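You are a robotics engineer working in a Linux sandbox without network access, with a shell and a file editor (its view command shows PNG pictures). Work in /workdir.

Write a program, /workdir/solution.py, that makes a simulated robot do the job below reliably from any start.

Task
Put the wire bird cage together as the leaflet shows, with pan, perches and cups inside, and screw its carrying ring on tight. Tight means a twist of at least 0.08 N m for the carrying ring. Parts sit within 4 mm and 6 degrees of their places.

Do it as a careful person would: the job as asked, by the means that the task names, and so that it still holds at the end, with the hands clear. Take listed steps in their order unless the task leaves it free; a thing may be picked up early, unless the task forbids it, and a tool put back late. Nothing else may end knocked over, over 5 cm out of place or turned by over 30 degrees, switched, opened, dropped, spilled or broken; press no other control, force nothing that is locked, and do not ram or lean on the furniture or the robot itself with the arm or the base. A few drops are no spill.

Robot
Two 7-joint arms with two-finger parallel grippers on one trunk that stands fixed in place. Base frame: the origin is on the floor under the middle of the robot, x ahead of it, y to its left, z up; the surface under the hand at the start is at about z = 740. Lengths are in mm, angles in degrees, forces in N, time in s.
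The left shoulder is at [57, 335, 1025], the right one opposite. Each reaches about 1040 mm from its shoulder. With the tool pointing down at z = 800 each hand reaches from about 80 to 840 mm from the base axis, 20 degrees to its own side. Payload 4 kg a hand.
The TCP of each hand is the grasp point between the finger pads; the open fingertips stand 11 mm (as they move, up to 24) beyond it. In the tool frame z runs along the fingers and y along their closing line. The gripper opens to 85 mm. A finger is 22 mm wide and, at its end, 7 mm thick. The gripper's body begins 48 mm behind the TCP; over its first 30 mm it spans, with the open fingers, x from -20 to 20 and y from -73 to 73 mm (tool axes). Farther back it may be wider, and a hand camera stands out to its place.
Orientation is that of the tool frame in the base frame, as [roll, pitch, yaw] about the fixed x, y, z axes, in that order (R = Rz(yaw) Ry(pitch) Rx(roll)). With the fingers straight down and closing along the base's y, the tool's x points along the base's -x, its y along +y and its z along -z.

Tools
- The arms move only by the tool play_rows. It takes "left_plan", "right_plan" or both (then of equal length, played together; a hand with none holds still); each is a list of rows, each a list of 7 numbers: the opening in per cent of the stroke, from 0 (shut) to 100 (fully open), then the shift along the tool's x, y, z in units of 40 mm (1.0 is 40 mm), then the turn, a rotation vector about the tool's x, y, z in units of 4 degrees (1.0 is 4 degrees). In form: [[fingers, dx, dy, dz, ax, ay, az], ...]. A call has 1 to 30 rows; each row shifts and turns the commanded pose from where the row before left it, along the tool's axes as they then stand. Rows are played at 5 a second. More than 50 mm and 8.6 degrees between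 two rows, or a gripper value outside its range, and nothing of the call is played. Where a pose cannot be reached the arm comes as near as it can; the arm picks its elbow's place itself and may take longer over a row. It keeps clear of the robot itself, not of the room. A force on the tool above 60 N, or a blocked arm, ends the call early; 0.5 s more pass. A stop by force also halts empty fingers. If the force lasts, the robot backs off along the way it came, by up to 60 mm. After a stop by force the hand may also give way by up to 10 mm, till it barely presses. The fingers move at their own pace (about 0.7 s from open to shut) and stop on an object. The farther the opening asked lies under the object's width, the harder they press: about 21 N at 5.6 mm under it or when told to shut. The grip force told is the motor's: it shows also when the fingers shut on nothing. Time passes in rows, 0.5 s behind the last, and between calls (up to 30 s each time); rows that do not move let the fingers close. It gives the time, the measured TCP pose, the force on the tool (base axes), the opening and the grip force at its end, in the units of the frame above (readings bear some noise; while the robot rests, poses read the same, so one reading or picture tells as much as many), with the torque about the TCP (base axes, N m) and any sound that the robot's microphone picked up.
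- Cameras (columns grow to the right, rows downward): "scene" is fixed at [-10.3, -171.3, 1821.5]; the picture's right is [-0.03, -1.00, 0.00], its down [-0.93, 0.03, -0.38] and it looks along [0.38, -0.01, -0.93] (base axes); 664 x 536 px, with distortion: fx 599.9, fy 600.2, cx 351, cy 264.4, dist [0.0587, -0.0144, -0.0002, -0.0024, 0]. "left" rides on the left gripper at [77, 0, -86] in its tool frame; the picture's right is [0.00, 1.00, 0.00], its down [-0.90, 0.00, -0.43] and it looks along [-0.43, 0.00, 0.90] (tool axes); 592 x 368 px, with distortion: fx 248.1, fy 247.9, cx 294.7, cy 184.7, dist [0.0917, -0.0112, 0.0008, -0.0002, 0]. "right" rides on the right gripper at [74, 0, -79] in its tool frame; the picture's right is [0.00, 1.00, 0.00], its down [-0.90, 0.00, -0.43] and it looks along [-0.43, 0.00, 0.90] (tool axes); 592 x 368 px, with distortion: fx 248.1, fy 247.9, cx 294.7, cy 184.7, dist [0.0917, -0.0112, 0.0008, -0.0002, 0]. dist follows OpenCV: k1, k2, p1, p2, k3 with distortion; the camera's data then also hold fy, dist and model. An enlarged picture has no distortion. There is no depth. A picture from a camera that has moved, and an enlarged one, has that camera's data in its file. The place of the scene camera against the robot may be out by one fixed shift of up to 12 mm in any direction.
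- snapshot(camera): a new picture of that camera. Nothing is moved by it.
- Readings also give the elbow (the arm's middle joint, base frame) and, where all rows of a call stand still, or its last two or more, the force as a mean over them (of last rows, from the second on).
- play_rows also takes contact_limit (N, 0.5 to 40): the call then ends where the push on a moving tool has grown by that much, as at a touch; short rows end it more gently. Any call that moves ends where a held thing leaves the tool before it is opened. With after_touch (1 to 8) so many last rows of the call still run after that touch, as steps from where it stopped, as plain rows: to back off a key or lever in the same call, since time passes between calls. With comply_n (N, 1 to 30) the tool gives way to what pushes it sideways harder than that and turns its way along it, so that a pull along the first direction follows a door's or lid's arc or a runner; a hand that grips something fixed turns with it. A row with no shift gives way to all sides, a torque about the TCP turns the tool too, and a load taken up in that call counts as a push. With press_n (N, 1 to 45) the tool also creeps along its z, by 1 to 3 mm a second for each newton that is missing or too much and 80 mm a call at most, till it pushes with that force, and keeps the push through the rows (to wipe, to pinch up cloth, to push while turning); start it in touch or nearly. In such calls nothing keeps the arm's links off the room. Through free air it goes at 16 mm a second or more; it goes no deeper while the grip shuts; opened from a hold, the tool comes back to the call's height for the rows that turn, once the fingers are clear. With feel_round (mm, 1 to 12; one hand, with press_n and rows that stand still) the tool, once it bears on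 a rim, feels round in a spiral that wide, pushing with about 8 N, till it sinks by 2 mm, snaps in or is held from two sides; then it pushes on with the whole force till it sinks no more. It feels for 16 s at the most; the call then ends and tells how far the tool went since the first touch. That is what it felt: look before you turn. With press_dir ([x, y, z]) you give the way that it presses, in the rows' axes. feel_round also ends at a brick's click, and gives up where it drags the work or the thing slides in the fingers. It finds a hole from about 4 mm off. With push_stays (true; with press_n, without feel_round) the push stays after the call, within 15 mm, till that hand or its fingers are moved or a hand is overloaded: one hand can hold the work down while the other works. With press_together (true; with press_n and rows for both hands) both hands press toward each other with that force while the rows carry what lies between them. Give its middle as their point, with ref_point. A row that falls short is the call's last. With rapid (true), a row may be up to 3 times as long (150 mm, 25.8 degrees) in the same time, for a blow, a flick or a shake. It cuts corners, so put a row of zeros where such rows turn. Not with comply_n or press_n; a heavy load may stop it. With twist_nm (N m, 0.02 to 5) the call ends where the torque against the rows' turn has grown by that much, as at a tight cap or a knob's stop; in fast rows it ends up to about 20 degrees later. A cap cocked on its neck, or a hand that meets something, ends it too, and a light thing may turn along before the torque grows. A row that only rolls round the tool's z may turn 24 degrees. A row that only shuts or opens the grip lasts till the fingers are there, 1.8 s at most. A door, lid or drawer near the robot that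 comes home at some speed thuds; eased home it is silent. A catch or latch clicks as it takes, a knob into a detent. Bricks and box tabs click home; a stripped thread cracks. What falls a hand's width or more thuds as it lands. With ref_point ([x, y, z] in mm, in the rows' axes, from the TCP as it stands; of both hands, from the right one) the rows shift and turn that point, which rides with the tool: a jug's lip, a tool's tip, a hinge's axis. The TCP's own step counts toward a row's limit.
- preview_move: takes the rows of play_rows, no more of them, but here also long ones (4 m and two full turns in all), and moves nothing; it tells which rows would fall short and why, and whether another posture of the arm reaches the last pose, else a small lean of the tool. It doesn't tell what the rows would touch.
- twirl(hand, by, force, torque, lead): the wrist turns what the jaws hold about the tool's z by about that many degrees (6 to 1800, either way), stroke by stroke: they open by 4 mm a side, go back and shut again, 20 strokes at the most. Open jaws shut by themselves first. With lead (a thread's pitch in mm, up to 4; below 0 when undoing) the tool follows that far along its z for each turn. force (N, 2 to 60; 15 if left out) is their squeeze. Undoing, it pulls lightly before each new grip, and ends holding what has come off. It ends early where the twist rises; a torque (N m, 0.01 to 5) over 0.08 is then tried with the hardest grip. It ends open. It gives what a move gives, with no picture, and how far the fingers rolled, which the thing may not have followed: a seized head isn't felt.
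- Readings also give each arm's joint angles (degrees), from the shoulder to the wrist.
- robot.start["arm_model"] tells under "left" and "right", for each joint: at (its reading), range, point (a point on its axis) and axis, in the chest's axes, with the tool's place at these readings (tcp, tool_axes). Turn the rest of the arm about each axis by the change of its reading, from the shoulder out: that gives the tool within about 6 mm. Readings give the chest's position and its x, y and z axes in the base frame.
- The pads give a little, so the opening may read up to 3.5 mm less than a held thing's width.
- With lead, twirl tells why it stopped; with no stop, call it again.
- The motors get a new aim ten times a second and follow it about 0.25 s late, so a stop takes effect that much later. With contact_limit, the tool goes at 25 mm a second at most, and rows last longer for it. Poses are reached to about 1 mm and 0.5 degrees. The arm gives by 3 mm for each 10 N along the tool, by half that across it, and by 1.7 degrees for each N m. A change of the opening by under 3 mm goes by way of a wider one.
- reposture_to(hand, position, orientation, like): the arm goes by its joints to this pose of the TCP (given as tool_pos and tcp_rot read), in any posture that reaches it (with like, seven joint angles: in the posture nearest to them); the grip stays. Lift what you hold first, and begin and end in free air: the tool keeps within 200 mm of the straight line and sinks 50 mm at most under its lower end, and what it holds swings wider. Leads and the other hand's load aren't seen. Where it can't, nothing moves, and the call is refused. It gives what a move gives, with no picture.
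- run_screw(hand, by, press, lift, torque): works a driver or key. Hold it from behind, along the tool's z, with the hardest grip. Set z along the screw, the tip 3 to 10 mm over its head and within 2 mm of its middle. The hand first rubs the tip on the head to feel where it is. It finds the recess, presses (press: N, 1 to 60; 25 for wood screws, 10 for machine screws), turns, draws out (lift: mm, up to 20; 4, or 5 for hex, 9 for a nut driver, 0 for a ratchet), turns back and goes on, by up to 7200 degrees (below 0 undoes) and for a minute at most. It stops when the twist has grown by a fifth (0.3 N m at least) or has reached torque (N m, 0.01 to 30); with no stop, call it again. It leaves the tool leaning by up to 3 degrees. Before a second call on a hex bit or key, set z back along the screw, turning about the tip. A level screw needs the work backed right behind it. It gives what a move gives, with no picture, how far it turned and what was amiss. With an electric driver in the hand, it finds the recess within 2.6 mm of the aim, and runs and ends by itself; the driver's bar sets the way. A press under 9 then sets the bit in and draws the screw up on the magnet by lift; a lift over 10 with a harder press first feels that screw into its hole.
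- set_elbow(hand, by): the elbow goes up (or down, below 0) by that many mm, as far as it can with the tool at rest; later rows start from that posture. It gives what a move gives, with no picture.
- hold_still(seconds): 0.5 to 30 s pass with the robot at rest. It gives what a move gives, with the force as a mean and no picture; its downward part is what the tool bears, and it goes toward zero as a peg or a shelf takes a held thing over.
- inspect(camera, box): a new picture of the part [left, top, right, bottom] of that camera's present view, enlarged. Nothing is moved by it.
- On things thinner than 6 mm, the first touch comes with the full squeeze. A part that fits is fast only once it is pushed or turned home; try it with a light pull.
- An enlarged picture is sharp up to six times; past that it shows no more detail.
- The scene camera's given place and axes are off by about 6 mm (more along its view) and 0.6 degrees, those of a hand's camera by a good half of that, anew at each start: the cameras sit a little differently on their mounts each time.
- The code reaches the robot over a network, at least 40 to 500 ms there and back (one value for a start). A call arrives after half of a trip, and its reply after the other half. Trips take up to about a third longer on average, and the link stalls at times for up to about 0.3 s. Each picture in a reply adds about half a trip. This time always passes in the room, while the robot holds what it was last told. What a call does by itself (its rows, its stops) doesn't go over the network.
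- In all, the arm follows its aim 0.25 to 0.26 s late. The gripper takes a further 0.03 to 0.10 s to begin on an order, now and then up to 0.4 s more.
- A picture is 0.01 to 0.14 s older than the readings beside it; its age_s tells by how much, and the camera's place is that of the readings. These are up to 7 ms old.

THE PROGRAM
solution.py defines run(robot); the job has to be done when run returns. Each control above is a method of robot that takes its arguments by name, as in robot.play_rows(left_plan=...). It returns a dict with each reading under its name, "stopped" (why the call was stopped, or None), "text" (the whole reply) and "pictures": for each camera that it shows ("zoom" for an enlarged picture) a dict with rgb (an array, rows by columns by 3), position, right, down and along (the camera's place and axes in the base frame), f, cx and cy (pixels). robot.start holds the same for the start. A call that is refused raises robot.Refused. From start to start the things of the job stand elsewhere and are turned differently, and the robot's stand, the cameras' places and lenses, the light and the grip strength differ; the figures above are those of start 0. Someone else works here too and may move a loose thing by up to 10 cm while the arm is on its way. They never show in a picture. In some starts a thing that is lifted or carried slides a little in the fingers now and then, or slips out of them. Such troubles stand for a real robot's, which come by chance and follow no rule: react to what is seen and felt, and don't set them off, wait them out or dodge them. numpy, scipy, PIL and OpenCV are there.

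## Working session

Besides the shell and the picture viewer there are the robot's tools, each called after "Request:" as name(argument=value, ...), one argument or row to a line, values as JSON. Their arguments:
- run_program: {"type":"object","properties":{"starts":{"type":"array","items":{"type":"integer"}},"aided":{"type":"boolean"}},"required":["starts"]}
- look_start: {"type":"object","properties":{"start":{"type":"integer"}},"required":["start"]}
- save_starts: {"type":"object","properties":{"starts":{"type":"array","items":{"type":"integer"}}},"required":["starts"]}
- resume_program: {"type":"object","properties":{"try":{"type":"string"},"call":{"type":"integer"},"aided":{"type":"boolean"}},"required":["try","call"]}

Start 0 reads:
time_s: 0.0
left_tool_pos: [414.0, 199.8, 1075.0]
left_tcp_rot: [179.9, 0.0, -179.9]
left_wrist_force: [0.4, 0.7, 0.7]
left_moment: [0.0, 0.01, -0.02]
left_finger_gap: 85.0
left_grasp_force: 0.1
left_joint angles: [-32.7, 28.1, -81.9, 89.3, 27.8, 86.9, 130.1]
left_elbow: [216.3, 441.9, 1397.5]
right_tool_pos: [504.6, -201.7, 1004.3]
right_tcp_rot: [180.0, 0.0, -180.0]
right_wrist_force: [0.0, 0.3, -0.2]
right_moment: [0.0, 0.03, 0.0]
right_finger_gap: 85.2
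right_grasp_force: 0.0
right_joint angles: [-14.4, 31.0, -49.5, 84.1, 23.8, 75.9, 143.1]
right_elbow: [264.6, -387.0, 1388.6]
chest position: [-0.0, 0.0, 1024.7]
chest axes: [[1.0, 0.0, 0.0], [0.0, 1.0, 0.0], [0.0, 0.0, 1.0]]
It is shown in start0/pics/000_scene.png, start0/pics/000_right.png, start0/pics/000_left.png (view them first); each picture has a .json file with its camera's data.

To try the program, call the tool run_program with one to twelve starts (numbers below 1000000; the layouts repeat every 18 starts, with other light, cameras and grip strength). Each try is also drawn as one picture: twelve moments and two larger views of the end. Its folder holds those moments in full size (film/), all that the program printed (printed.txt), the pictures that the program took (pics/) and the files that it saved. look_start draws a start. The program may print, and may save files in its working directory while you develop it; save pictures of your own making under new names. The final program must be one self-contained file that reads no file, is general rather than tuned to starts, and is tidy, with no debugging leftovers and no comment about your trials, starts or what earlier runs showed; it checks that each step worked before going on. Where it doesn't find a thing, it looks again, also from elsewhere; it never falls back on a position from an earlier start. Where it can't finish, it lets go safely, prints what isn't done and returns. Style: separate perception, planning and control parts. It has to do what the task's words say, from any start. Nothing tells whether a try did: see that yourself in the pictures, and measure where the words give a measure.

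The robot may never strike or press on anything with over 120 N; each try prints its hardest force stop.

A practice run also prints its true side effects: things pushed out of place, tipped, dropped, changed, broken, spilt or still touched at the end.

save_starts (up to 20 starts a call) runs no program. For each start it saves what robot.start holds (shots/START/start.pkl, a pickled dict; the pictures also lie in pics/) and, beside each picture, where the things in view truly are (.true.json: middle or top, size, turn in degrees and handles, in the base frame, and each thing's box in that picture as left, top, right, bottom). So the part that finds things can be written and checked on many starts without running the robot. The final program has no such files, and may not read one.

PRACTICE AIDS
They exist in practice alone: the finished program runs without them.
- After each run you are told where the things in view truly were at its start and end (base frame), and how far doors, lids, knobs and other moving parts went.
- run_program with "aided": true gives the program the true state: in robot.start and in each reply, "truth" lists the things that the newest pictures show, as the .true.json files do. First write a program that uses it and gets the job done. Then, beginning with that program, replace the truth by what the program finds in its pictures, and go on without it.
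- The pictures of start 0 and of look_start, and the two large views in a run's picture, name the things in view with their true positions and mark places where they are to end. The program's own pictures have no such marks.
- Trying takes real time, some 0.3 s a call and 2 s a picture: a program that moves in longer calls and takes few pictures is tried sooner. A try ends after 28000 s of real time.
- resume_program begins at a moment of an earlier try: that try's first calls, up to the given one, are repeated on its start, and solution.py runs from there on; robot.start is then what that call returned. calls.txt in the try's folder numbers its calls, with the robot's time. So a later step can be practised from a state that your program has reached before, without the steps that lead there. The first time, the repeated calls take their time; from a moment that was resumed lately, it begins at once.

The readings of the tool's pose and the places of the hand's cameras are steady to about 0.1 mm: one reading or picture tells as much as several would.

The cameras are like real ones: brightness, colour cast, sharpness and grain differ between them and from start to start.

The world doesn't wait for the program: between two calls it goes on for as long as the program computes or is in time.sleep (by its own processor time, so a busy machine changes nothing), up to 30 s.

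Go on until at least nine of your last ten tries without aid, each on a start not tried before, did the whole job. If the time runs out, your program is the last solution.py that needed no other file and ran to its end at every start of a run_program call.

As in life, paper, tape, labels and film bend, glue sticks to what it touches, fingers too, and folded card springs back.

```bash
cd /workdir && ls -laR . | head -50 && cat start0/pics/*.json && nproc && free -g && python3 -c "import cv2, numpy, scipy; print(cv2.__version__, numpy.__version__, scipy.__version__)"; python3 --version; pip list 2>/dev/null
```

```text
.:
total 16
drwxr-xr-x  4 agent agent 4096 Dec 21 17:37 .
drwxr-xr-x 22 root  root  4096 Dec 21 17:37 ..
drwxr-xr-x  2 agent agent 4096 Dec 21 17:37 pics
drwxr-xr-x  3 agent agent 4096 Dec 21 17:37 start0

./pics:
total 8
drwxr-xr-x 2 agent agent 4096 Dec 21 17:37 .
drwxr-xr-x 4 agent agent 4096 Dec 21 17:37 ..

./start0:
total 12
drwxr-xr-x 3 agent agent 4096 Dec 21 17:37 .
drwxr-xr-x 4 agent agent 4096 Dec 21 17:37 ..
drwxr-xr-x 2 agent agent 4096 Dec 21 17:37 pics

./start0/pics:
total 1076
drwxr-xr-x 2 agent agent   4096 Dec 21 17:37 .
drwxr-xr-x 3 agent agent   4096 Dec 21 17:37 ..
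-rw-r--r-- 1 agent agent    272 Jan  1  1970 000_left.json
-rw-r--r-- 1 agent agent 291835 Jan  1  1970 000_left.png
-rw-r--r-- 1 agent agent    275 Jan  1  1970 000_right.json
-rw-r--r-- 1 agent agent 317927 Jan  1  1970 000_right.png
-rw-r--r-- 1 agent agent    277 Jan  1  1970 000_scene.json
-rw-r--r-- 1 agent agent 465657 Jan  1  1970 000_scene.png
{"position": [337.1, 200.0, 1161.4], "right": [-0.0003, 1.0, 0.0005], "down": [0.9028, 0.0001, 0.4301], "along": [0.4301, 0.0005, -0.9028], "f": 248.1, "cx": 294.7, "cy": 184.7, "fy": 247.9, "dist": [0.0917, -0.0112, 0.0008, -0.0002, 0], "model": "radial", "age_s": 0.033}{"position": [430.9, -202.2, 1083.5], "right": [0.0011, 1.0, -0.0003], "down": [0.9025, -0.0008, 0.4309], "along": [0.4309, -0.0007, -0.9025], "f": 248.1, "cx": 294.7, "cy": 184.7, "fy": 247.9, "dist": [0.0917, -0.0112, 0.0008, -0.0002, 0], "model": "radial", "age_s": 0.022}{"position": [-10.3, -171.3, 1821.5], "right": [-0.0305, -0.9995, 0.0], "down": [-0.9262, 0.0283, -0.3759], "along": [0.3757, -0.0115, -0.9267], "f": 599.9, "cx": 351.0, "cy": 264.4, "fy": 600.2, "dist": [0.0587, -0.0144, -0.0002, -0.0024, 0], "model": "radial", "age_s": 0.04}2
               total        used        free      shared  buff/cache   available
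Mem:               3           0           3           0           0           3
Swap:              0           0           0
4.12.0 2.3.5 1.16.1
Python 3.13.15
```

View /workdir/start0/pics/000_scene.png

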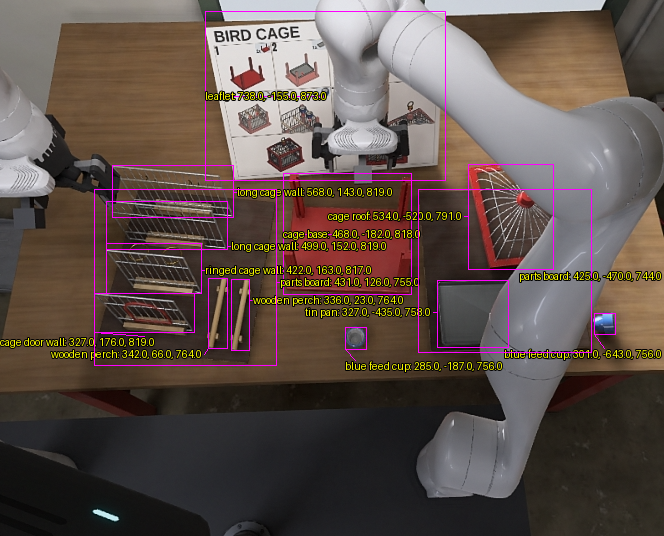

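View /workdir/start0/pics/000_right.png

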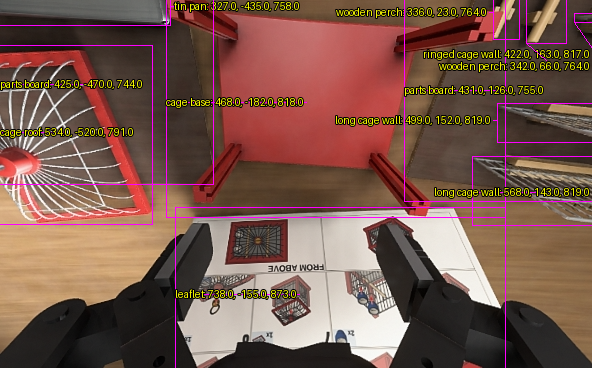

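View /workdir/start0/pics/000_left.png

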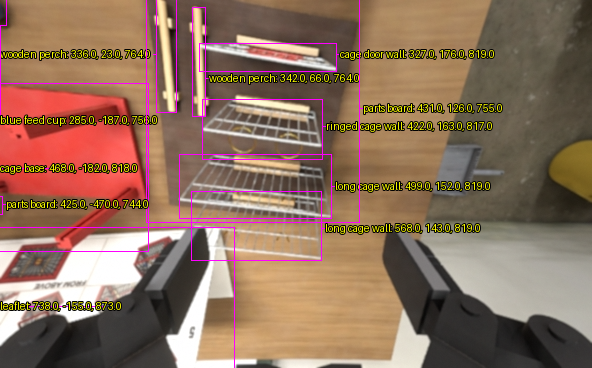

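Request:
save_starts(
  starts=[0,1,2,3,4,5,6,7,8,9,10,11,12,13,14,15,16,17],
)

```text
shots/0: start.pkl, pics/000_scene.true.json, pics/000_right.true.json, pics/000_left.true.json
shots/1: start.pkl, pics/000_scene.true.json, pics/000_right.true.json, pics/000_left.true.json
shots/2: start.pkl, pics/000_scene.true.json, pics/000_right.true.json, pics/000_left.true.json
shots/3: start.pkl, pics/000_scene.true.json, pics/000_right.true.json, pics/000_left.true.json
shots/4: start.pkl, pics/000_scene.true.json, pics/000_right.true.json, pics/000_left.true.json
shots/5: start.pkl, pics/000_scene.true.json, pics/000_right.true.json, pics/000_left.true.json
shots/6: start.pkl, pics/000_scene.true.json, pics/000_right.true.json, pics/000_left.true.json
shots/7: start.pkl, pics/000_scene.true.json, pics/000_right.true.json, pics/000_left.true.json
shots/8: start.pkl, pics/000_scene.true.json, pics/000_right.true.json, pics/000_left.true.json
shots/9: start.pkl, pics/000_scene.true.json, pics/000_right.true.json, pics/000_left.true.json
shots/10: start.pkl, pics/000_scene.true.json, pics/000_right.true.json, pics/000_left.true.json
shots/11: start.pkl, pics/000_scene.true.json, pics/000_right.true.json, pics/000_left.true.json
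shots/12: start.pkl, pics/000_scene.true.json, pics/000_right.true.json, pics/000_left.true.json
shots/13: start.pkl, pics/000_scene.true.json, pics/000_right.true.json, pics/000_left.true.json
shots/14: start.pkl, pics/000_scene.true.json, pics/000_right.true.json, pics/000_left.true.json
shots/15: start.pkl, pics/000_scene.true.json, pics/000_right.true.json, pics/000_left.true.json
shots/16: start.pkl, pics/000_scene.true.json, pics/000_right.true.json, pics/000_left.true.json
shots/17: start.pkl, pics/000_scene.true.json, pics/000_right.true.json, pics/000_left.true.json
```

Request:
look_start(
  start=1,
)

```text
time_s: 0.0
left_tool_pos: [512.2, 317.1, 1042.2]
left_tcp_rot: [-180.0, 0.0, 180.0]
left_wrist_force: [0.2, 0.2, -0.1]
left_moment: [-0.03, 0.02, 0.0]
left_finger_gap: 85.3
left_grasp_force: 0.0
left_joint angles: [-34.3, 31.8, -60.9, 80.9, 27.6, 83.3, 154.0]
left_elbow: [235.8, 462.0, 1387.6]
right_tool_pos: [529.9, -119.6, 1026.6]
right_tcp_rot: [180.0, 0.0, -180.0]
right_wrist_force: [0.1, 0.2, 0.7]
right_moment: [0.01, 0.01, 0.01]
right_finger_gap: 85.2
right_grasp_force: 0.1
right_joint angles: [7.7, 32.3, -29.5, 70.2, 15.5, 81.2, 144.3]
right_elbow: [280.5, -305.6, 1381.6]
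chest position: [-0.0, -0.1, 1024.8]
chest axes: [[1.0, 0.0, 0.0], [0.0, 1.0, 0.0], [0.0, 0.0, 1.0]]
pictures: runs/002_start1/pics/000_scene.png, runs/002_start1/pics/000_right.png, runs/002_start1/pics/000_left.png
```

```bash
cd /workdir && ls shots/0 shots/0/pics && cat shots/0/pics/000_scene.true.json && python3 -c "
import pickle
d=pickle.load(open('shots/0/start.pkl','rb'))
for k,v in d.items():
    if k=='pictures':
        for c,p in v.items(): print(c,{a:(b if a!='rgb' else b.shape) for a,b in p.items()})
    else: print(k,':',v)
"
```

```text
shots/0:
pics
start.pkl

shots/0/pics:
000_left.json
000_left.png
000_left.true.json
000_right.json
000_right.png
000_right.true.json
000_scene.json
000_scene.png
000_scene.true.json
{"time_s": 0.0, "things": [{"name": "cage base", "centre": [468.0, -182.0, 818.0], "size": [236.0, 176.0, 156.0], "yaw": -94.0, "tilt": 0, "foot_top_z": [740.0, 896.0], "box": [283, 173, 411, 294]}, {"name": "tin pan", "centre": [327.0, -435.0, 758.0], "size": [181.0, 121.0, 18.0], "yaw": -90.0, "tilt": 0, "foot_top_z": [749.0, 767.0], "box": [437, 280, 508, 347]}, {"name": "cage roof", "centre": [534.0, -520.0, 791.0], "size": [222.0, 162.0, 85.0], "yaw": -175.0, "tilt": 0, "foot_top_z": [749.0, 834.0], "box": [468, 164, 553, 269]}, {"name": "long cage wall", "centre": [568.0, 143.0, 819.0], "size": [192.0, 11.0, 140.0], "yaw": -98.0, "tilt": 4, "foot_top_z": [748.0, 889.0], "box": [112, 165, 233, 217]}, {"name": "long cage wall", "centre": [499.0, 152.0, 819.0], "size": [192.0, 11.0, 140.0], "yaw": -98.0, "tilt": 4, "foot_top_z": [748.0, 889.0], "box": [106, 201, 227, 249]}, {"name": "ringed cage wall", "centre": [422.0, 163.0, 817.0], "size": [132.0, 42.0, 140.0], "yaw": -98.0, "tilt": 6, "foot_top_z": [745.0, 888.0], "box": [106, 243, 201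, 293]}, {"name": "cage door wall", "centre": [327.0, 176.0, 819.0], "size": [132.0, 4.0, 140.0], "yaw": -98.0, "tilt": 4, "foot_top_z": [749.0, 889.0], "box": [94, 293, 194, 332]}, {"name": "wooden perch", "centre": [342.0, 66.0, 764.0], "size": [10.0, 134.0, 10.0], "yaw": -98.0, "tilt": 0, "foot_top_z": [759.0, 769.0], "box": [208, 278, 227, 348]}, {"name": "blue feed cup", "centre": [301.0, -643.0, 756.0], "size": [37.0, 37.0, 32.0], "yaw": -180.0, "tilt": 66, "foot_top_z": [730.0, 783.0], "box": [594, 313, 615, 334]}, {"name": "wooden perch", "centre": [336.0, 23.0, 764.0], "size": [10.0, 134.0, 10.0], "yaw": -98.0, "tilt": 0, "foot_top_z": [759.0, 769.0], "box": [231, 279, 249, 350]}, {"name": "blue feed cup", "centre": [285.0, -187.0, 756.0], "size": [37.0, 37.0, 32.0], "yaw": -51.0, "tilt": 0, "foot_top_z": [740.0, 772.0], "box": [345, 327, 366, 349]}, {"name": "leaflet", "centre": [738.0, -155.0, 873.0], "size": [420.0, 193.0, 265.0], "yaw": -87.0, "tilt": 0, "foot_top_z": [740.0, 1005.0], "box": [205, 11, 445, 180]}, {"name": "parts board", "centre": [431.0, 126.0, 755.0], "size": [280.0, 330.0, 31.0], "yaw": -98.0, "tilt": 0, "foot_top_z": [740.0, 771.0], "box": [94, 189, 276, 365]}, {"name": "parts board", "centre": [425.0, -470.0, 744.0], "size": [290.0, 330.0, 9.0], "yaw": -90.0, "tilt": 0, "foot_top_z": [740.0, 749.0], "box": [418, 189, 591, 352]}]}stopped : None
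text : time_s: 0.0
left_tool_pos: [414.0, 199.8, 1075.0]
left_tcp_rot: [179.9, 0.0, -179.9]
left_wrist_force: [0.4, 0.7, 0.7]
left_moment: [0.0, 0.01, -0.02]
left_finger_gap: 85.0
left_grasp_force: 0.1
left_joint angles: [-32.7, 28.1, -81.9, 89.3, 27.8, 86.9, 130.1]
left_elbow: [216.3, 441.9, 1397.5]
right_tool_pos: [504.6, -201.7, 1004.3]
right_tcp_rot: [180.0, 0.0, -180.0]
right_wrist_force: [0.0, 0.3, -0.2]
right_moment: [0.0, 0.03, 0.0]
right_finger_gap: 85.2
right_grasp_force: 0.0
right_joint angles: [-14.4, 31.0, -49.5, 84.1, 23.8, 75.9, 143.1]
right_elbow: [264.6, -387.0, 1388.6]
chest position: [-0.0, 0.0, 1024.7]
chest axes: [[1.0, 0.0, 0.0], [0.0, 1.0, 0.0], [0.0, 0.0, 1.0]]
time_s : 0.0
left_tool_pos : [414.0, 199.8, 1075.0]
left_tcp_rot : [179.9, 0.0, -179.9]
left_wrist_force : [0.4, 0.7, 0.7]
left_moment : [0.0, 0.01, -0.02]
left_finger_gap : 85.0
left_grasp_force : 0.1
left_joint angles : [-32.7, 28.1, -81.9, 89.3, 27.8, 86.9, 130.1]
left_elbow : [216.3, 441.9, 1397.5]
right_tool_pos : [504.6, -201.7, 1004.3]
right_tcp_rot : [180.0, 0.0, -180.0]
right_wrist_force : [0.0, 0.3, -0.2]
right_moment : [0.0, 0.03, 0.0]
right_finger_gap : 85.2
right_grasp_force : 0.0
right_joint angles : [-14.4, 31.0, -49.5, 84.1, 23.8, 75.9, 143.1]
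right_elbow : [264.6, -387.0, 1388.6]
chest position : [-0.0, 0.0, 1024.7]
chest axes : [[1.0, 0.0, 0.0], [0.0, 1.0, 0.0], [0.0, 0.0, 1.0]]
scene {'position': array([ -10.3, -171.3, 1821.5]), 'right': array([-0.0305, -0.9995,  0.    ]), 'down': array([-0.9262,  0.0283, -0.3759]), 'along': array([ 0.3757, -0.0115, -0.9267]), 'f': 599.9, 'cx': 351.0, 'cy': 264.4, 'fy': 600.2, 'dist': array([ 0.0587, -0.0144, -0.0002, -0.0024,  0.    ]), 'model': 'radial', 'age_s': 0.04, 'rgb': (536, 664, 3)}
right {'position': array([ 430.9, -202.2, 1083.5]), 'right': array([ 1.1e-03,  1.0e+00, -3.0e-04]), 'down': array([ 9.025e-01, -8.000e-04,  4.309e-01]), 'along': array([ 4.309e-01, -7.000e-04, -9.025e-01]), 'f': 248.1, 'cx': 294.7, 'cy': 184.7, 'fy': 247.9, 'dist': array([ 0.0917, -0.0112,  0.0008, -0.0002,  0.    ]), 'model': 'radial', 'age_s': 0.022, 'rgb': (368, 592, 3)}
left {'position': array([ 337.1,  200. , 1161.4]), 'right': array([-3.e-04,  1.e+00,  5.e-04]), 'down': array([9.028e-01, 1.000e-04, 4.301e-01]), 'along': array([ 4.301e-01,  5.000e-04, -9.028e-01]), 'f': 248.1, 'cx': 294.7, 'cy': 184.7, 'fy': 247.9, 'dist': array([ 0.0917, -0.0112,  0.0008, -0.0002,  0.    ]), 'model': 'radial', 'age_s': 0.033, 'rgb': (368, 592, 3)}
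arm_model : {'left': {'at': [-32.69, 28.1, -81.92, 89.28, 27.85, 86.91, 130.1], 'range': [[-175.0, 175.0], [-126.0, 126.0], [-175.0, 175.0], [2.0, 145.0], [-175.0, 175.0], [-117.0, 117.0], [-175.0, 175.0]], 'point': [[60.0, 330.0, -128.4], [57.1, 334.5, 0.0], [137.0, 393.4, 185.6], [216.2, 443.2, 374.2], [346.3, 280.4, 365.7], [414.4, 199.4, 359.8], [414.1, 199.5, 192.4]], 'axis': [[0.0, 0.0, -1.0], [-0.5401, 0.8416, 0.0], [0.3963, 0.2544, 0.8822], [0.6591, 0.59, -0.4663], [0.6441, -0.763, -0.055], [0.7642, 0.645, 0.0002], [-0.0006, 0.001, -1.0]], 'slides': [False, False, False, False, False, False, False], 'tcp': [414.0, 199.6, 50.3], 'tool_axes': [[-1.0, -0.0013, 0.0006], [-0.0013, 1.0, 0.001], [-0.0006, 0.001, -1.0]]}, 'right': {'at': [-14.38, 30.97, -49.51, 84.06, 23.8, 75.9, 143.13], 'range': [[-175.0, 175.0], [-126.0, 126.0], [-175.0, 175.0], [2.0, 145.0], [-175.0, 175.0], [-117.0, 117.0], [-175.0, 175.0]], 'point': [[60.0, -330.0, -128.4], [58.7, -335.2, 0.0], [161.9, -368.3, 180.4], [263.8, -390.1, 363.3], [422.5, -263.7, 315.0], [504.6, -201.9, 289.2], [504.5, -201.8, 121.7]], 'axis': [[0.0, 0.0, 1.0], [0.2483, 0.9687, 0.0], [-0.4985, 0.1278, -0.8575], [-0.4705, 0.7909, 0.3913], [-0.7758, -0.582, 0.2436], [-0.6001, 0.7999, -0.0001], [-0.0001, 0.0, 1.0]], 'slides': [False, False, False, False, False, False, False], 'tcp': [504.5, -201.8, -20.3], 'tool_axes': [[-1.0, -0.0001, -0.0001], [-0.0001, 1.0, 0.0], [0.0001, 0.0, -1.0]]}}
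```

View /workdir/runs/002_start1/pics/000_scene.png

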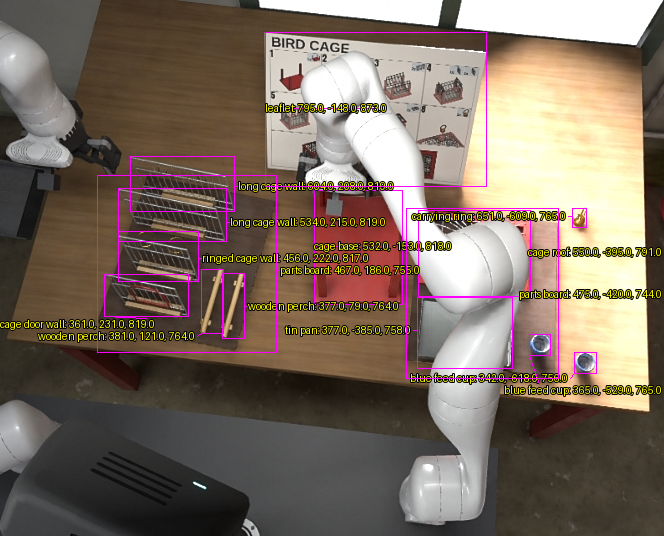

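```bash
cd /workdir && mkdir -p dev view && cat > dev/truths.py <<'E'
import json,sys
for s in range(18):
    seen={}
    for c in ['scene','right','left']:
        for t in json.load(open(f'shots/{s}/pics/000_{c}.true.json'))['things']:
            seen[(t['name'],tuple(t['centre']))]=t
    print('--- start',s)
    for k,t in sorted(seen.items()):
        ex={a:b for a,b in t.items() if a not in('name','centre','size','yaw','tilt','foot_top_z','box')}
        print(f"{t['name']:18s}",t['centre'],t['size'],t['yaw'],t['tilt'],t['foot_top_z'],ex or '')
E
python3 dev/truths.py | sed 's/\.0//g'
```

```text
--- start 0
blue feed cup      [285, -187, 756] [37, 37, 32] -51 0 [740, 772] 
blue feed cup      [301, -643, 756] [37, 37, 32] -180 66 [730, 783] 
cage base          [468, -182, 818] [236, 176, 156] -94 0 [740, 896] 
cage door wall     [327, 176, 819] [132, 4, 140] -98 4 [749, 889] 
cage roof          [534, -520, 791] [222, 162, 85] -175 0 [749, 834] 
leaflet            [738, -155, 873] [420, 193, 265] -87 0 [740, 1005] 
long cage wall     [499, 152, 819] [192, 11, 140] -98 4 [748, 889] 
long cage wall     [568, 143, 819] [192, 11, 140] -98 4 [748, 889] 
parts board        [425, -470, 744] [290, 330, 9] -90 0 [740, 749] 
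parts board        [431, 126, 755] [280, 330, 31] -98 0 [740, 771] 
ringed cage wall   [422, 163, 817] [132, 42, 140] -98 6 [745, 888] 
tin pan            [327, -435, 758] [181, 121, 18] -90 0 [749, 767] 
wooden perch       [336, 23, 764] [10, 134, 10] -98 0 [759, 769] 
wooden perch       [342, 66, 764] [10, 134, 10] -98 0 [759, 769] 
--- start 1
blue feed cup      [342, -618, 756] [37, 37, 32] -104 0 [740, 772] 
blue feed cup      [365, -529, 765] [37, 37, 32] -165 0 [749, 781] 
cage base          [532, -153, 818] [236, 176, 156] -174 0 [740, 896] 
cage door wall     [361, 231, 819] [132, 4, 140] -95 4 [749, 889] 
cage roof          [550, -395, 791] [222, 162, 85] -90 0 [749, 834] 
carrying ring      [651, -609, 765] [37, 24, 49] 167 0 [740, 789] 
leaflet            [795, -148, 873] [420, 193, 265] -89 0 [740, 1005] 
long cage wall     [534, 215, 819] [192, 11, 140] -95 4 [748, 889] 
long cage wall     [604, 208, 819] [192, 11, 140] -95 4 [748, 889] 
parts board        [467, 186, 755] [280, 330, 31] -95 0 [740, 771] 
parts board        [475, -420, 744] [290, 330, 9] -90 0 [740, 749] 
ringed cage wall   [456, 222, 817] [132, 42, 140] -95 6 [745, 888] 
tin pan            [377, -385, 758] [181, 121, 18] -90 0 [749, 767] 
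wooden perch       [377, 79, 764] [10, 134, 10] -95 0 [759, 769] 
wooden perch       [381, 121, 764] [10, 134, 10] -95 0 [759, 769] 
--- start 2
blue feed cup      [292, -159, 756] [37, 37, 32] 20 0 [740, 772] 
blue feed cup      [391, -616, 756] [37, 37, 32] 124 0 [740, 772] 
cage base          [449, -84, 818] [236, 176, 156] -91 0 [740, 896] 
cage door wall     [334, 288, 819] [132, 4, 140] -88 4 [749, 889] 
cage roof          [575, -454, 789] [222, 162, 85] 76 3 [740, 839] 
carrying ring      [306, -546, 774] [37, 24, 49] 23 0 [749, 798] 
leaflet            [764, -27, 873] [420, 193, 265] -90 0 [740, 1005] 
long cage wall     [507, 294, 819] [192, 11, 140] -88 4 [748, 889] 
long cage wall     [577, 297, 819] [192, 11, 140] -88 4 [748, 889] 
parts board        [445, 257, 755] [280, 330, 31] -88 0 [740, 771] 
ringed cage wall   [290, 5, 761] [132, 42, 140] 85 90 [740, 782] 
tin pan            [342, -364, 758] [181, 121, 18] -85 0 [749, 767] 
wooden perch       [368, 182, 764] [10, 134, 10] -88 0 [759, 769] 
wooden perch       [369, 139, 764] [10, 134, 10] -88 0 [759, 769] 
--- start 3
blue feed cup      [298, -640, 765] [37, 37, 32] 13 0 [749, 781] 
blue feed cup      [380, -673, 756] [37, 37, 32] 34 0 [740, 772] 
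cage base          [395, -168, 818] [236, 176, 156] -164 0 [740, 896] 
cage door wall     [319, 172, 819] [132, 4, 140] -89 4 [749, 889] 
cage roof          [567, -619, 789] [222, 162, 85] 61 3 [740, 838] 
carrying ring      [226, -453, 765] [37, 24, 49] -89 0 [740, 789] 
leaflet            [754, -180, 873] [420, 193, 265] -95 0 [740, 1005] 
long cage wall     [493, 175, 819] [192, 11, 140] -89 4 [748, 889] 
long cage wall     [563, 176, 819] [192, 11, 140] -89 4 [748, 889] 
parts board        [430, 139, 755] [280, 330, 31] -89 0 [740, 771] 
parts board        [447, -509, 744] [290, 330, 9] -93 0 [740, 749] 
ringed cage wall   [415, 174, 817] [132, 42, 140] -89 6 [745, 888] 
tin pan            [351, -469, 758] [181, 121, 18] -93 0 [749, 767] 
wooden perch       [351, 66, 764] [10, 134, 10] -89 0 [759, 769] 
wooden perch       [352, 23, 764] [10, 134, 10] -89 0 [759, 769] 
--- start 4
blue feed cup      [289, -601, 757] [37, 37, 32] 91 65 [727, 787] 
blue feed cup      [601, -697, 756] [37, 37, 32] -79 0 [740, 772] 
cage base          [543, -194, 818] [236, 176, 156] -175 0 [740, 896] 
cage door wall     [368, 153, 819] [132, 4, 140] -99 4 [749, 889] 
cage roof          [632, -503, 791] [222, 162, 85] 169 0 [749, 834] 
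carrying ring      [388, -723, 765] [37, 24, 49] 158 0 [740, 789] 
leaflet            [817, -132, 873] [420, 193, 265] -91 0 [740, 1005] 
long cage wall     [540, 127, 819] [192, 11, 140] -99 4 [748, 889] 
long cage wall     [609, 117, 819] [192, 11, 140] -99 4 [748, 889] 
parts board        [472, 102, 755] [280, 330, 31] -99 0 [740, 771] 
parts board        [475, -470, 744] [290, 330, 9] -90 0 [740, 749] 
ringed cage wall   [463, 139, 817] [132, 42, 140] -99 6 [745, 888] 
tin pan            [330, -371, 758] [181, 121, 18] 91 0 [749, 767] 
wooden perch       [376, 0, 764] [10, 134, 10] -99 0 [759, 769] 
wooden perch       [382, 43, 764] [10, 134, 10] -99 0 [759, 769] 
--- start 5
blue feed cup      [518, -616, 756] [37, 37, 32] -161 0 [740, 772] 
blue feed cup      [699, -592, 756] [37, 37, 32] 70 0 [740, 772] 
cage base          [579, -27, 818] [236, 176, 156] 179 0 [740, 896] 
cage door wall     [408, 271, 819] [132, 4, 140] -87 4 [749, 889] 
cage roof          [592, -376, 791] [222, 162, 85] -86 0 [749, 834] 
carrying ring      [545, -548, 774] [37, 24, 49] -105 0 [749, 798] 
leaflet            [823, -43, 873] [420, 193, 265] -87 0 [740, 1005] 
long cage wall     [582, 280, 819] [192, 11, 140] -87 4 [748, 889] 
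long cage wall     [652, 283, 819] [192, 11, 140] -87 4 [748, 889] 
parts board        [519, -406, 744] [290, 330, 9] -86 0 [740, 749] 
parts board        [520, 241, 755] [280, 330, 31] -87 0 [740, 771] 
ringed cage wall   [504, 276, 817] [132, 42, 140] -87 6 [745, 888] 
tin pan            [419, -378, 758] [181, 121, 18] -86 0 [749, 767] 
wooden perch       [444, 165, 764] [10, 134, 10] -87 0 [759, 769] 
wooden perch       [446, 122, 764] [10, 134, 10] -87 0 [759, 769] 
--- start 6
blue feed cup      [339, -567, 765] [37, 37, 32] -153 0 [749, 781] 
blue feed cup      [528, -719, 756] [37, 37, 32] 165 0 [740, 772] 
cage base          [349, -173, 818] [236, 176, 156] -105 0 [740, 896] 
cage door wall     [309, 160, 819] [132, 4, 140] -91 4 [749, 889] 
cage roof          [500, -445, 791] [222, 162, 85] -90 0 [749, 834] 
carrying ring      [374, -673, 765] [37, 24, 49] 14 0 [740, 789] 
leaflet            [774, -126, 873] [420, 193, 265] -78 0 [740, 1005] 
long cage wall     [483, 156, 819] [192, 11, 140] -91 4 [748, 889] 
long cage wall     [553, 155, 819] [192, 11, 140] -91 4 [748, 889] 
parts board        [418, 123, 755] [280, 330, 31] -91 0 [740, 771] 
parts board        [425, -470, 744] [290, 330, 9] -90 0 [740, 749] 
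ringed cage wall   [405, 158, 817] [132, 42, 140] -91 6 [745, 888] 
tin pan            [327, -435, 758] [181, 121, 18] -90 0 [749, 767] 
wooden perch       [335, 10, 764] [10, 134, 10] -91 0 [759, 769] 
wooden perch       [336, 53, 764] [10, 134, 10] -91 0 [759, 769] 
--- start 7
blue feed cup      [380, -574, 765] [37, 37, 32] -91 0 [749, 781] 
blue feed cup      [442, -687, 756] [37, 37, 32] 127 0 [740, 772] 
cage base          [380, -169, 818] [236, 176, 156] -163 0 [740, 896] 
cage door wall     [333, 173, 819] [132, 4, 140] -95 4 [749, 889] 
cage roof          [524, -440, 791] [222, 162, 85] -90 0 [749, 834] 
carrying ring      [436, -647, 756] [37, 24, 49] 28 79 [731, 781] 
leaflet            [769, -205, 873] [420, 193, 265] -89 0 [740, 1005] 
long cage wall     [506, 158, 819] [192, 11, 140] -95 4 [748, 889] 
long cage wall     [576, 152, 819] [192, 11, 140] -95 4 [748, 889] 
parts board        [439, 129, 755] [280, 330, 31] -95 0 [740, 771] 
ringed cage wall   [428, 165, 817] [132, 42, 140] -95 6 [745, 888] 
tin pan            [351, -429, 758] [181, 121, 18] -90 0 [749, 767] 
wooden perch       [350, 21, 764] [10, 134, 10] -95 0 [759, 769] 
wooden perch       [353, 64, 764] [10, 134, 10] -95 0 [759, 769] 
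--- start 8
blue feed cup      [245, -566, 756] [37, 37, 32] -23 66 [730, 783] 
blue feed cup      [387, -648, 756] [37, 37, 32] 55 66 [730, 783] 
cage base          [463, -165, 818] [236, 176, 156] 169 0 [740, 896] 
cage door wall     [309, 145, 819] [132, 4, 140] -82 4 [749, 889] 
cage roof          [518, -460, 791] [222, 162, 85] -93 0 [749, 834] 
carrying ring      [436, -706, 765] [37, 24, 49] 39 0 [740, 789] 
leaflet            [770, -184, 873] [420, 193, 265] -95 0 [740, 1005] 
long cage wall     [481, 168, 819] [192, 11, 140] -82 4 [748, 889] 
long cage wall     [551, 177, 819] [192, 11, 140] -82 4 [748, 889] 
parts board        [423, 125, 755] [280, 330, 31] -82 0 [740, 771] 
parts board        [442, -481, 744] [290, 330, 9] -93 0 [740, 749] 
ringed cage wall   [404, 158, 817] [132, 42, 140] -82 6 [745, 888] 
tin pan            [346, -440, 758] [181, 121, 18] -93 0 [749, 767] 
wooden perch       [353, 43, 764] [10, 134, 10] -82 0 [759, 769] 
wooden perch       [358, 0, 764] [10, 134, 10] -82 0 [759, 769] 
--- start 9
blue feed cup      [282, -580, 757] [37, 37, 32] -123 64 [727, 787] 
blue feed cup      [348, -680, 756] [37, 37, 32] 152 0 [740, 772] 
cage base          [540, -184, 818] [236, 176, 156] 83 0 [740, 896] 
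cage door wall     [380, 160, 819] [132, 4, 140] -95 4 [749, 889] 
cage roof          [552, -459, 791] [222, 162, 85] -91 0 [749, 834] 
carrying ring      [535, -624, 774] [37, 24, 49] -177 0 [749, 798] 
long cage wall     [553, 146, 819] [192, 11, 140] -95 4 [748, 889] 
long cage wall     [623, 141, 819] [192, 11, 140] -95 4 [748, 889] 
parts board        [476, -483, 744] [290, 330, 9] -91 0 [740, 749] 
parts board        [487, 117, 755] [280, 330, 31] -95 0 [740, 771] 
ringed cage wall   [475, 153, 817] [132, 42, 140] -95 6 [745, 888] 
tin pan            [379, -446, 758] [181, 121, 18] -91 0 [749, 767] 
wooden perch       [398, 8, 764] [10, 134, 10] -95 0 [759, 769] 
wooden perch       [401, 51, 764] [10, 134, 10] -95 0 [759, 769] 
--- start 10
blue feed cup      [296, -601, 765] [37, 37, 32] 61 0 [749, 781] 
blue feed cup      [535, -667, 756] [37, 37, 32] 1 0 [740, 772] 
cage base          [383, -172, 818] [236, 176, 156] 101 0 [740, 896] 
cage door wall     [319, 169, 819] [132, 4, 140] -86 4 [749, 889] 
cage roof          [500, -445, 791] [222, 162, 85] -90 0 [749, 834] 
carrying ring      [348, -691, 765] [37, 24, 49] -48 0 [740, 789] 
leaflet            [762, -196, 873] [420, 193, 265] -100 0 [740, 1005] 
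long cage wall     [492, 181, 819] [192, 11, 140] -86 4 [748, 889] 
long cage wall     [562, 186, 819] [192, 11, 140] -86 4 [748, 889] 
parts board        [425, -470, 744] [290, 330, 9] -90 0 [740, 749] 
parts board        [431, 142, 755] [280, 330, 31] -86 0 [740, 771] 
ringed cage wall   [415, 176, 817] [132, 42, 140] -86 6 [745, 888] 
tin pan            [327, -435, 758] [181, 121, 18] -90 0 [749, 767] 
wooden perch       [357, 64, 764] [10, 134, 10] -86 0 [759, 769] 
wooden perch       [360, 21, 764] [10, 134, 10] -86 0 [759, 769] 
--- start 11
blue feed cup      [446, -642, 765] [37, 37, 32] -160 0 [749, 781] 
blue feed cup      [659, -605, 765] [37, 37, 32] -141 0 [749, 781] 
cage base          [481, -165, 818] [236, 176, 156] 32 0 [740, 896] 
cage door wall     [416, 165, 819] [132, 4, 140] -90 4 [749, 889] 
cage roof          [612, -457, 791] [222, 162, 85] -84 0 [749, 834] 
carrying ring      [384, -700, 748] [37, 24, 49] -171 106 [729, 767] 
long cage wall     [590, 166, 819] [192, 11, 140] -90 4 [748, 889] 
long cage wall     [660, 167, 819] [192, 11, 140] -90 4 [748, 889] 
parts board        [527, 131, 755] [280, 330, 31] -90 0 [740, 771] 
ringed cage wall   [512, 166, 817] [132, 42, 140] -90 6 [745, 888] 
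tin pan            [439, -465, 758] [181, 121, 18] -84 0 [749, 767] 
wooden perch       [447, 15, 764] [10, 134, 10] -90 0 [759, 769] 
wooden perch       [447, 58, 764] [10, 134, 10] -90 0 [759, 769] 
--- start 12
blue feed cup      [372, -513, 765] [37, 37, 32] -8 0 [749, 781] 
blue feed cup      [603, -657, 756] [37, 37, 32] -29 0 [740, 772] 
cage base          [404, -102, 818] [236, 176, 156] -170 0 [740, 896] 
cage door wall     [361, 220, 819] [132, 4, 140] -93 4 [749, 889] 
cage roof          [564, -368, 791] [222, 162, 85] -94 0 [749, 834] 
carrying ring      [503, -654, 765] [37, 24, 49] -136 0 [740, 789] 
leaflet            [824, -85, 873] [420, 193, 265] -98 0 [740, 1005] 
long cage wall     [534, 210, 819] [192, 11, 140] -93 4 [748, 889] 
long cage wall     [604, 206, 819] [192, 11, 140] -93 4 [748, 889] 
parts board        [469, 179, 755] [280, 330, 31] -93 0 [740, 771] 
parts board        [488, -387, 744] [290, 330, 9] -94 0 [740, 749] 
ringed cage wall   [456, 215, 817] [132, 42, 140] -93 6 [745, 888] 
tin pan            [392, -346, 758] [181, 121, 18] -94 0 [749, 767] 
wooden perch       [382, 69, 764] [10, 134, 10] -93 0 [759, 769] 
wooden perch       [385, 112, 764] [10, 134, 10] -93 0 [759, 769] 
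--- start 13
blue feed cup      [417, -637, 757] [37, 37, 32] 153 65 [726, 787] 
blue feed cup      [656, -675, 756] [37, 37, 32] -173 0 [740, 772] 
cage base          [376, -190, 818] [236, 176, 156] -179 0 [740, 896] 
cage door wall     [334, 156, 819] [132, 4, 140] -92 4 [749, 889] 
cage roof          [488, -447, 791] [222, 162, 85] -94 0 [749, 834] 
carrying ring      [293, -521, 774] [37, 24, 49] 76 0 [749, 798] 
leaflet            [759, -191, 873] [420, 193, 265] -91 0 [740, 1005] 
long cage wall     [507, 152, 819] [192, 11, 140] -92 4 [748, 889] 
long cage wall     [577, 150, 819] [192, 11, 140] -92 4 [748, 889] 
parts board        [411, -467, 744] [290, 330, 9] -94 0 [740, 749] 
parts board        [443, 118, 755] [280, 330, 31] -92 0 [740, 771] 
ringed cage wall   [429, 154, 817] [132, 42, 140] -92 6 [745, 888] 
tin pan            [294, -394, 758] [181, 121, 18] 86 0 [749, 767] 
wooden perch       [360, 5, 764] [10, 134, 10] -92 0 [759, 769] 
wooden perch       [361, 48, 764] [10, 134, 10] -92 0 [759, 769] 
--- start 14
blue feed cup      [314, -699, 756] [37, 37, 32] -143 0 [740, 772] 
blue feed cup      [570, -735, 756] [37, 37, 32] 10 0 [740, 772] 
cage base          [369, -164, 818] [236, 176, 156] -23 0 [740, 896] 
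cage door wall     [324, 158, 819] [132, 4, 140] -91 4 [749, 889] 
cage roof          [496, -436, 791] [222, 162, 85] -87 0 [749, 834] 
carrying ring      [559, -637, 765] [37, 24, 49] -159 0 [740, 789] 
leaflet            [757, -166, 873] [420, 193, 265] -87 0 [740, 1005] 
long cage wall     [498, 155, 819] [192, 11, 140] -91 4 [748, 889] 
long cage wall     [568, 154, 819] [192, 11, 140] -91 4 [748, 889] 
parts board        [422, -465, 744] [290, 330, 9] -87 0 [740, 749] 
parts board        [433, 121, 755] [280, 330, 31] -91 0 [740, 771] 
ringed cage wall   [420, 157, 817] [132, 42, 140] -91 6 [745, 888] 
tin pan            [322, -435, 758] [181, 121, 18] -87 0 [749, 767] 
wooden perch       [351, 8, 764] [10, 134, 10] -91 0 [759, 769] 
wooden perch       [352, 51, 764] [10, 134, 10] -91 0 [759, 769] 
--- start 15
blue feed cup      [292, -112, 756] [37, 37, 32] 82 0 [740, 772] 
blue feed cup      [326, -619, 756] [37, 37, 32] 80 0 [740, 772] 
cage base          [443, -68, 818] [236, 176, 156] -84 0 [740, 896] 
cage door wall     [314, 274, 819] [132, 4, 140] -91 4 [749, 889] 
cage roof          [570, -447, 791] [222, 162, 85] 153 4 [740, 841] 
carrying ring      [504, -612, 765] [37, 24, 49] -123 0 [740, 789] 
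leaflet            [728, -42, 873] [420, 193, 265] -96 0 [740, 1005] 
long cage wall     [488, 272, 819] [192, 11, 140] -91 4 [748, 889] 
long cage wall     [558, 271, 819] [192, 11, 140] -91 4 [748, 889] 
parts board        [424, 238, 755] [280, 330, 31] -91 0 [740, 771] 
parts board        [425, -370, 744] [290, 330, 9] -90 0 [740, 749] 
ringed cage wall   [410, 273, 817] [132, 42, 140] -91 6 [745, 888] 
tin pan            [298, -383, 758] [181, 121, 18] -80 0 [749, 767] 
wooden perch       [343, 124, 764] [10, 134, 10] -91 0 [759, 769] 
wooden perch       [343, 167, 764] [10, 134, 10] -91 0 [759, 769] 
--- start 16
blue feed cup      [264, -584, 757] [37, 37, 32] -107 64 [727, 787] 
blue feed cup      [316, -656, 756] [37, 37, 32] 84 0 [740, 772] 
cage base          [461, -170, 818] [236, 176, 156] -90 0 [740, 896] 
cage door wall     [322, 177, 819] [132, 4, 140] -95 4 [749, 889] 
cage roof          [519, -426, 791] [222, 162, 85] -89 0 [749, 834] 
carrying ring      [494, -698, 765] [37, 24, 49] -4 0 [740, 789] 
leaflet            [745, -138, 873] [420, 193, 265] -88 0 [740, 1005] 
long cage wall     [495, 162, 819] [192, 11, 140] -95 4 [748, 889] 
long cage wall     [565, 156, 819] [192, 11, 140] -95 4 [748, 889] 
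parts board        [429, 133, 755] [280, 330, 31] -95 0 [740, 771] 
parts board        [445, -453, 744] [290, 330, 9] -89 0 [740, 749] 
ringed cage wall   [418, 169, 817] [132, 42, 140] -95 6 [745, 888] 
tin pan            [328, -378, 758] [181, 121, 18] -177 0 [749, 767] 
wooden perch       [340, 25, 764] [10, 134, 10] -95 0 [759, 769] 
wooden perch       [343, 68, 764] [10, 134, 10] -95 0 [759, 769] 
--- start 17
blue feed cup      [404, -249, 756] [37, 37, 32] 29 0 [740, 772] 
blue feed cup      [623, -664, 756] [37, 37, 32] -63 0 [740, 772] 
cage base          [568, -165, 818] [236, 176, 156] -88 0 [740, 896] 
cage door wall     [406, 155, 819] [132, 4, 140] -88 4 [749, 889] 
cage roof          [600, -445, 791] [222, 162, 85] -90 0 [749, 834] 
carrying ring      [432, -649, 765] [37, 24, 49] -37 0 [740, 789] 
leaflet            [873, -120, 873] [420, 193, 265] -87 0 [740, 1005] 
long cage wall     [580, 160, 819] [192, 11, 140] -88 4 [748, 889] 
long cage wall     [650, 162, 819] [192, 11, 140] -88 4 [748, 889] 
parts board        [518, 123, 755] [280, 330, 31] -88 0 [740, 771] 
parts board        [525, -470, 744] [290, 330, 9] -90 0 [740, 749] 
ringed cage wall   [502, 158, 817] [132, 42, 140] -88 6 [745, 888] 
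tin pan            [427, -435, 758] [181, 121, 18] -90 0 [749, 767] 
wooden perch       [440, 49, 764] [10, 134, 10] -88 0 [759, 769] 
wooden perch       [441, 6, 764] [10, 134, 10] -88 0 [759, 769] 
```

```bash
cd /workdir && python3 -c "
import pickle,numpy as np,cv2
for g in range(3):
    ims=[]
    for s in range(g*6,g*6+6):
        d=pickle.load(open(f'shots/{s}/start.pkl','rb'))
        im=d['pictures']['scene']['rgb'][:,:,::-1].copy()
        cv2.putText(im,str(s),(10,520),0,1,(0,255,255),2)
        ims.append(im)
    cv2.imwrite(f'view/sheet{g}.png',np.vstack([np.hstack(ims[:3]),np.hstack(ims[3:])]))
for s in range(18):
    d=pickle.load(open(f'shots/{s}/start.pkl','rb'))
    p=d['pictures']
    print(s,p['scene']['position'],p['scene']['f'],p['right']['f'],p['left']['f'],p['right']['rgb'].shape,d['left_tool_pos'],d['right_tool_pos'],d['chest position'])
"
```

```text
0 [ -10.3 -171.3 1821.5] 599.9 248.1 248.1 (368, 592, 3) [414.0, 199.8, 1075.0] [504.6, -201.7, 1004.3] [-0.0, 0.0, 1024.7]
1 [ -30.8 -189.  2178. ] 738.3 248.1 248.1 (368, 592, 3) [512.2, 317.1, 1042.2] [529.9, -119.6, 1026.6] [-0.0, -0.1, 1024.8]
2 [ -39.  -312.6 2193.9] 738.3 248.1 248.1 (368, 592, 3) [445.5, 311.2, 1070.6] [375.3, -23.9, 1029.7] [-0.2, -0.0, 1025.1]
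3 [ -32.5 -390.2 2193.6] 738.3 248.1 248.1 (368, 592, 3) [491.6, 231.5, 1029.3] [512.3, -180.9, 1036.4] [0.1, -0.0, 1024.7]
4 [ 182.6  -19.3 1839.1] 461.1 248.1 248.1 (368, 592, 3) [509.1, 189.6, 1047.0] [473.6, -266.8, 1022.3] [-0.1, -0.1, 1024.8]
5 [ 260.3 -282.5 1925.1] 530.4 248.1 248.1 (368, 592, 3) [544.6, 449.4, 1013.5] [523.8, -143.6, 1003.4] [0.1, 0.3, 1024.7]
6 [  211.  -1038.3  1461.6] 521.5 248.1 248.1 (368, 592, 3) [434.5, 150.6, 1058.4] [503.0, -206.3, 1001.1] [-0.0, -0.1, 1024.6]
7 [  61.3  450.9 1533.1] 731.0 248.1 248.1 (368, 592, 3) [490.9, 233.6, 1003.9] [423.5, -178.9, 1099.9] [0.0, 0.1, 1024.7]
8 [ -45.1 -343.6 2186.5] 738.3 248.1 248.1 (368, 592, 3) [434.8, 150.2, 1093.6] [514.4, -175.3, 993.6] [0.1, -0.1, 1024.9]
9 [ 255.4 -431.8 1846. ] 395.5 248.1 248.1 (368, 592, 3) [421.2, 184.3, 1073.7] [399.6, -228.0, 1094.2] [0.0, 0.1, 1024.8]
10 [ 169.3 -299.8 1877.7] 485.9 248.1 248.1 (368, 592, 3) [507.2, 195.0, 1054.0] [425.2, -175.0, 1063.7] [-0.1, 0.0, 1025.0]
11 [  37.5 -182.8 2181.3] 738.3 248.1 248.1 (368, 592, 3) [490.8, 233.8, 1003.0] [439.5, -135.2, 1088.8] [0.0, 0.0, 1024.8]
12 [ 194.9 -152.1 1928.9] 541.7 248.1 248.1 (368, 592, 3) [561.8, 411.5, 1010.8] [448.7, -100.3, 1071.3] [-0.1, -0.2, 1024.8]
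13 [  27.3 -630.2 2164.5] 732.2 248.1 248.1 (368, 592, 3) [435.4, 147.8, 1087.8] [511.1, -301.5, 1032.2] [0.0, -0.1, 1024.9]
14 [ 162.4 -305.6 1902.7] 520.2 248.1 248.1 (368, 592, 3) [511.3, 184.2, 1008.0] [512.4, -180.2, 999.1] [-0.0, -0.1, 1024.8]
15 [  89.5 -304.5 1859.4] 479.6 248.1 248.1 (368, 592, 3) [506.7, 369.2, 1010.9] [445.4, -114.2, 1067.2] [-0.0, 0.1, 1024.6]
16 [-121.   242.4 1622.8] 611.3 248.1 248.1 (368, 592, 3) [425.3, 174.5, 1063.6] [518.2, -163.2, 1024.8] [0.0, -0.1, 1024.9]
17 [ 254.9 -298.1 1855.3] 539.0 248.1 248.1 (368, 592, 3) [498.9, 215.6, 1045.2] [496.0, -222.0, 1052.9] [-0.1, -0.0, 1024.8]
```

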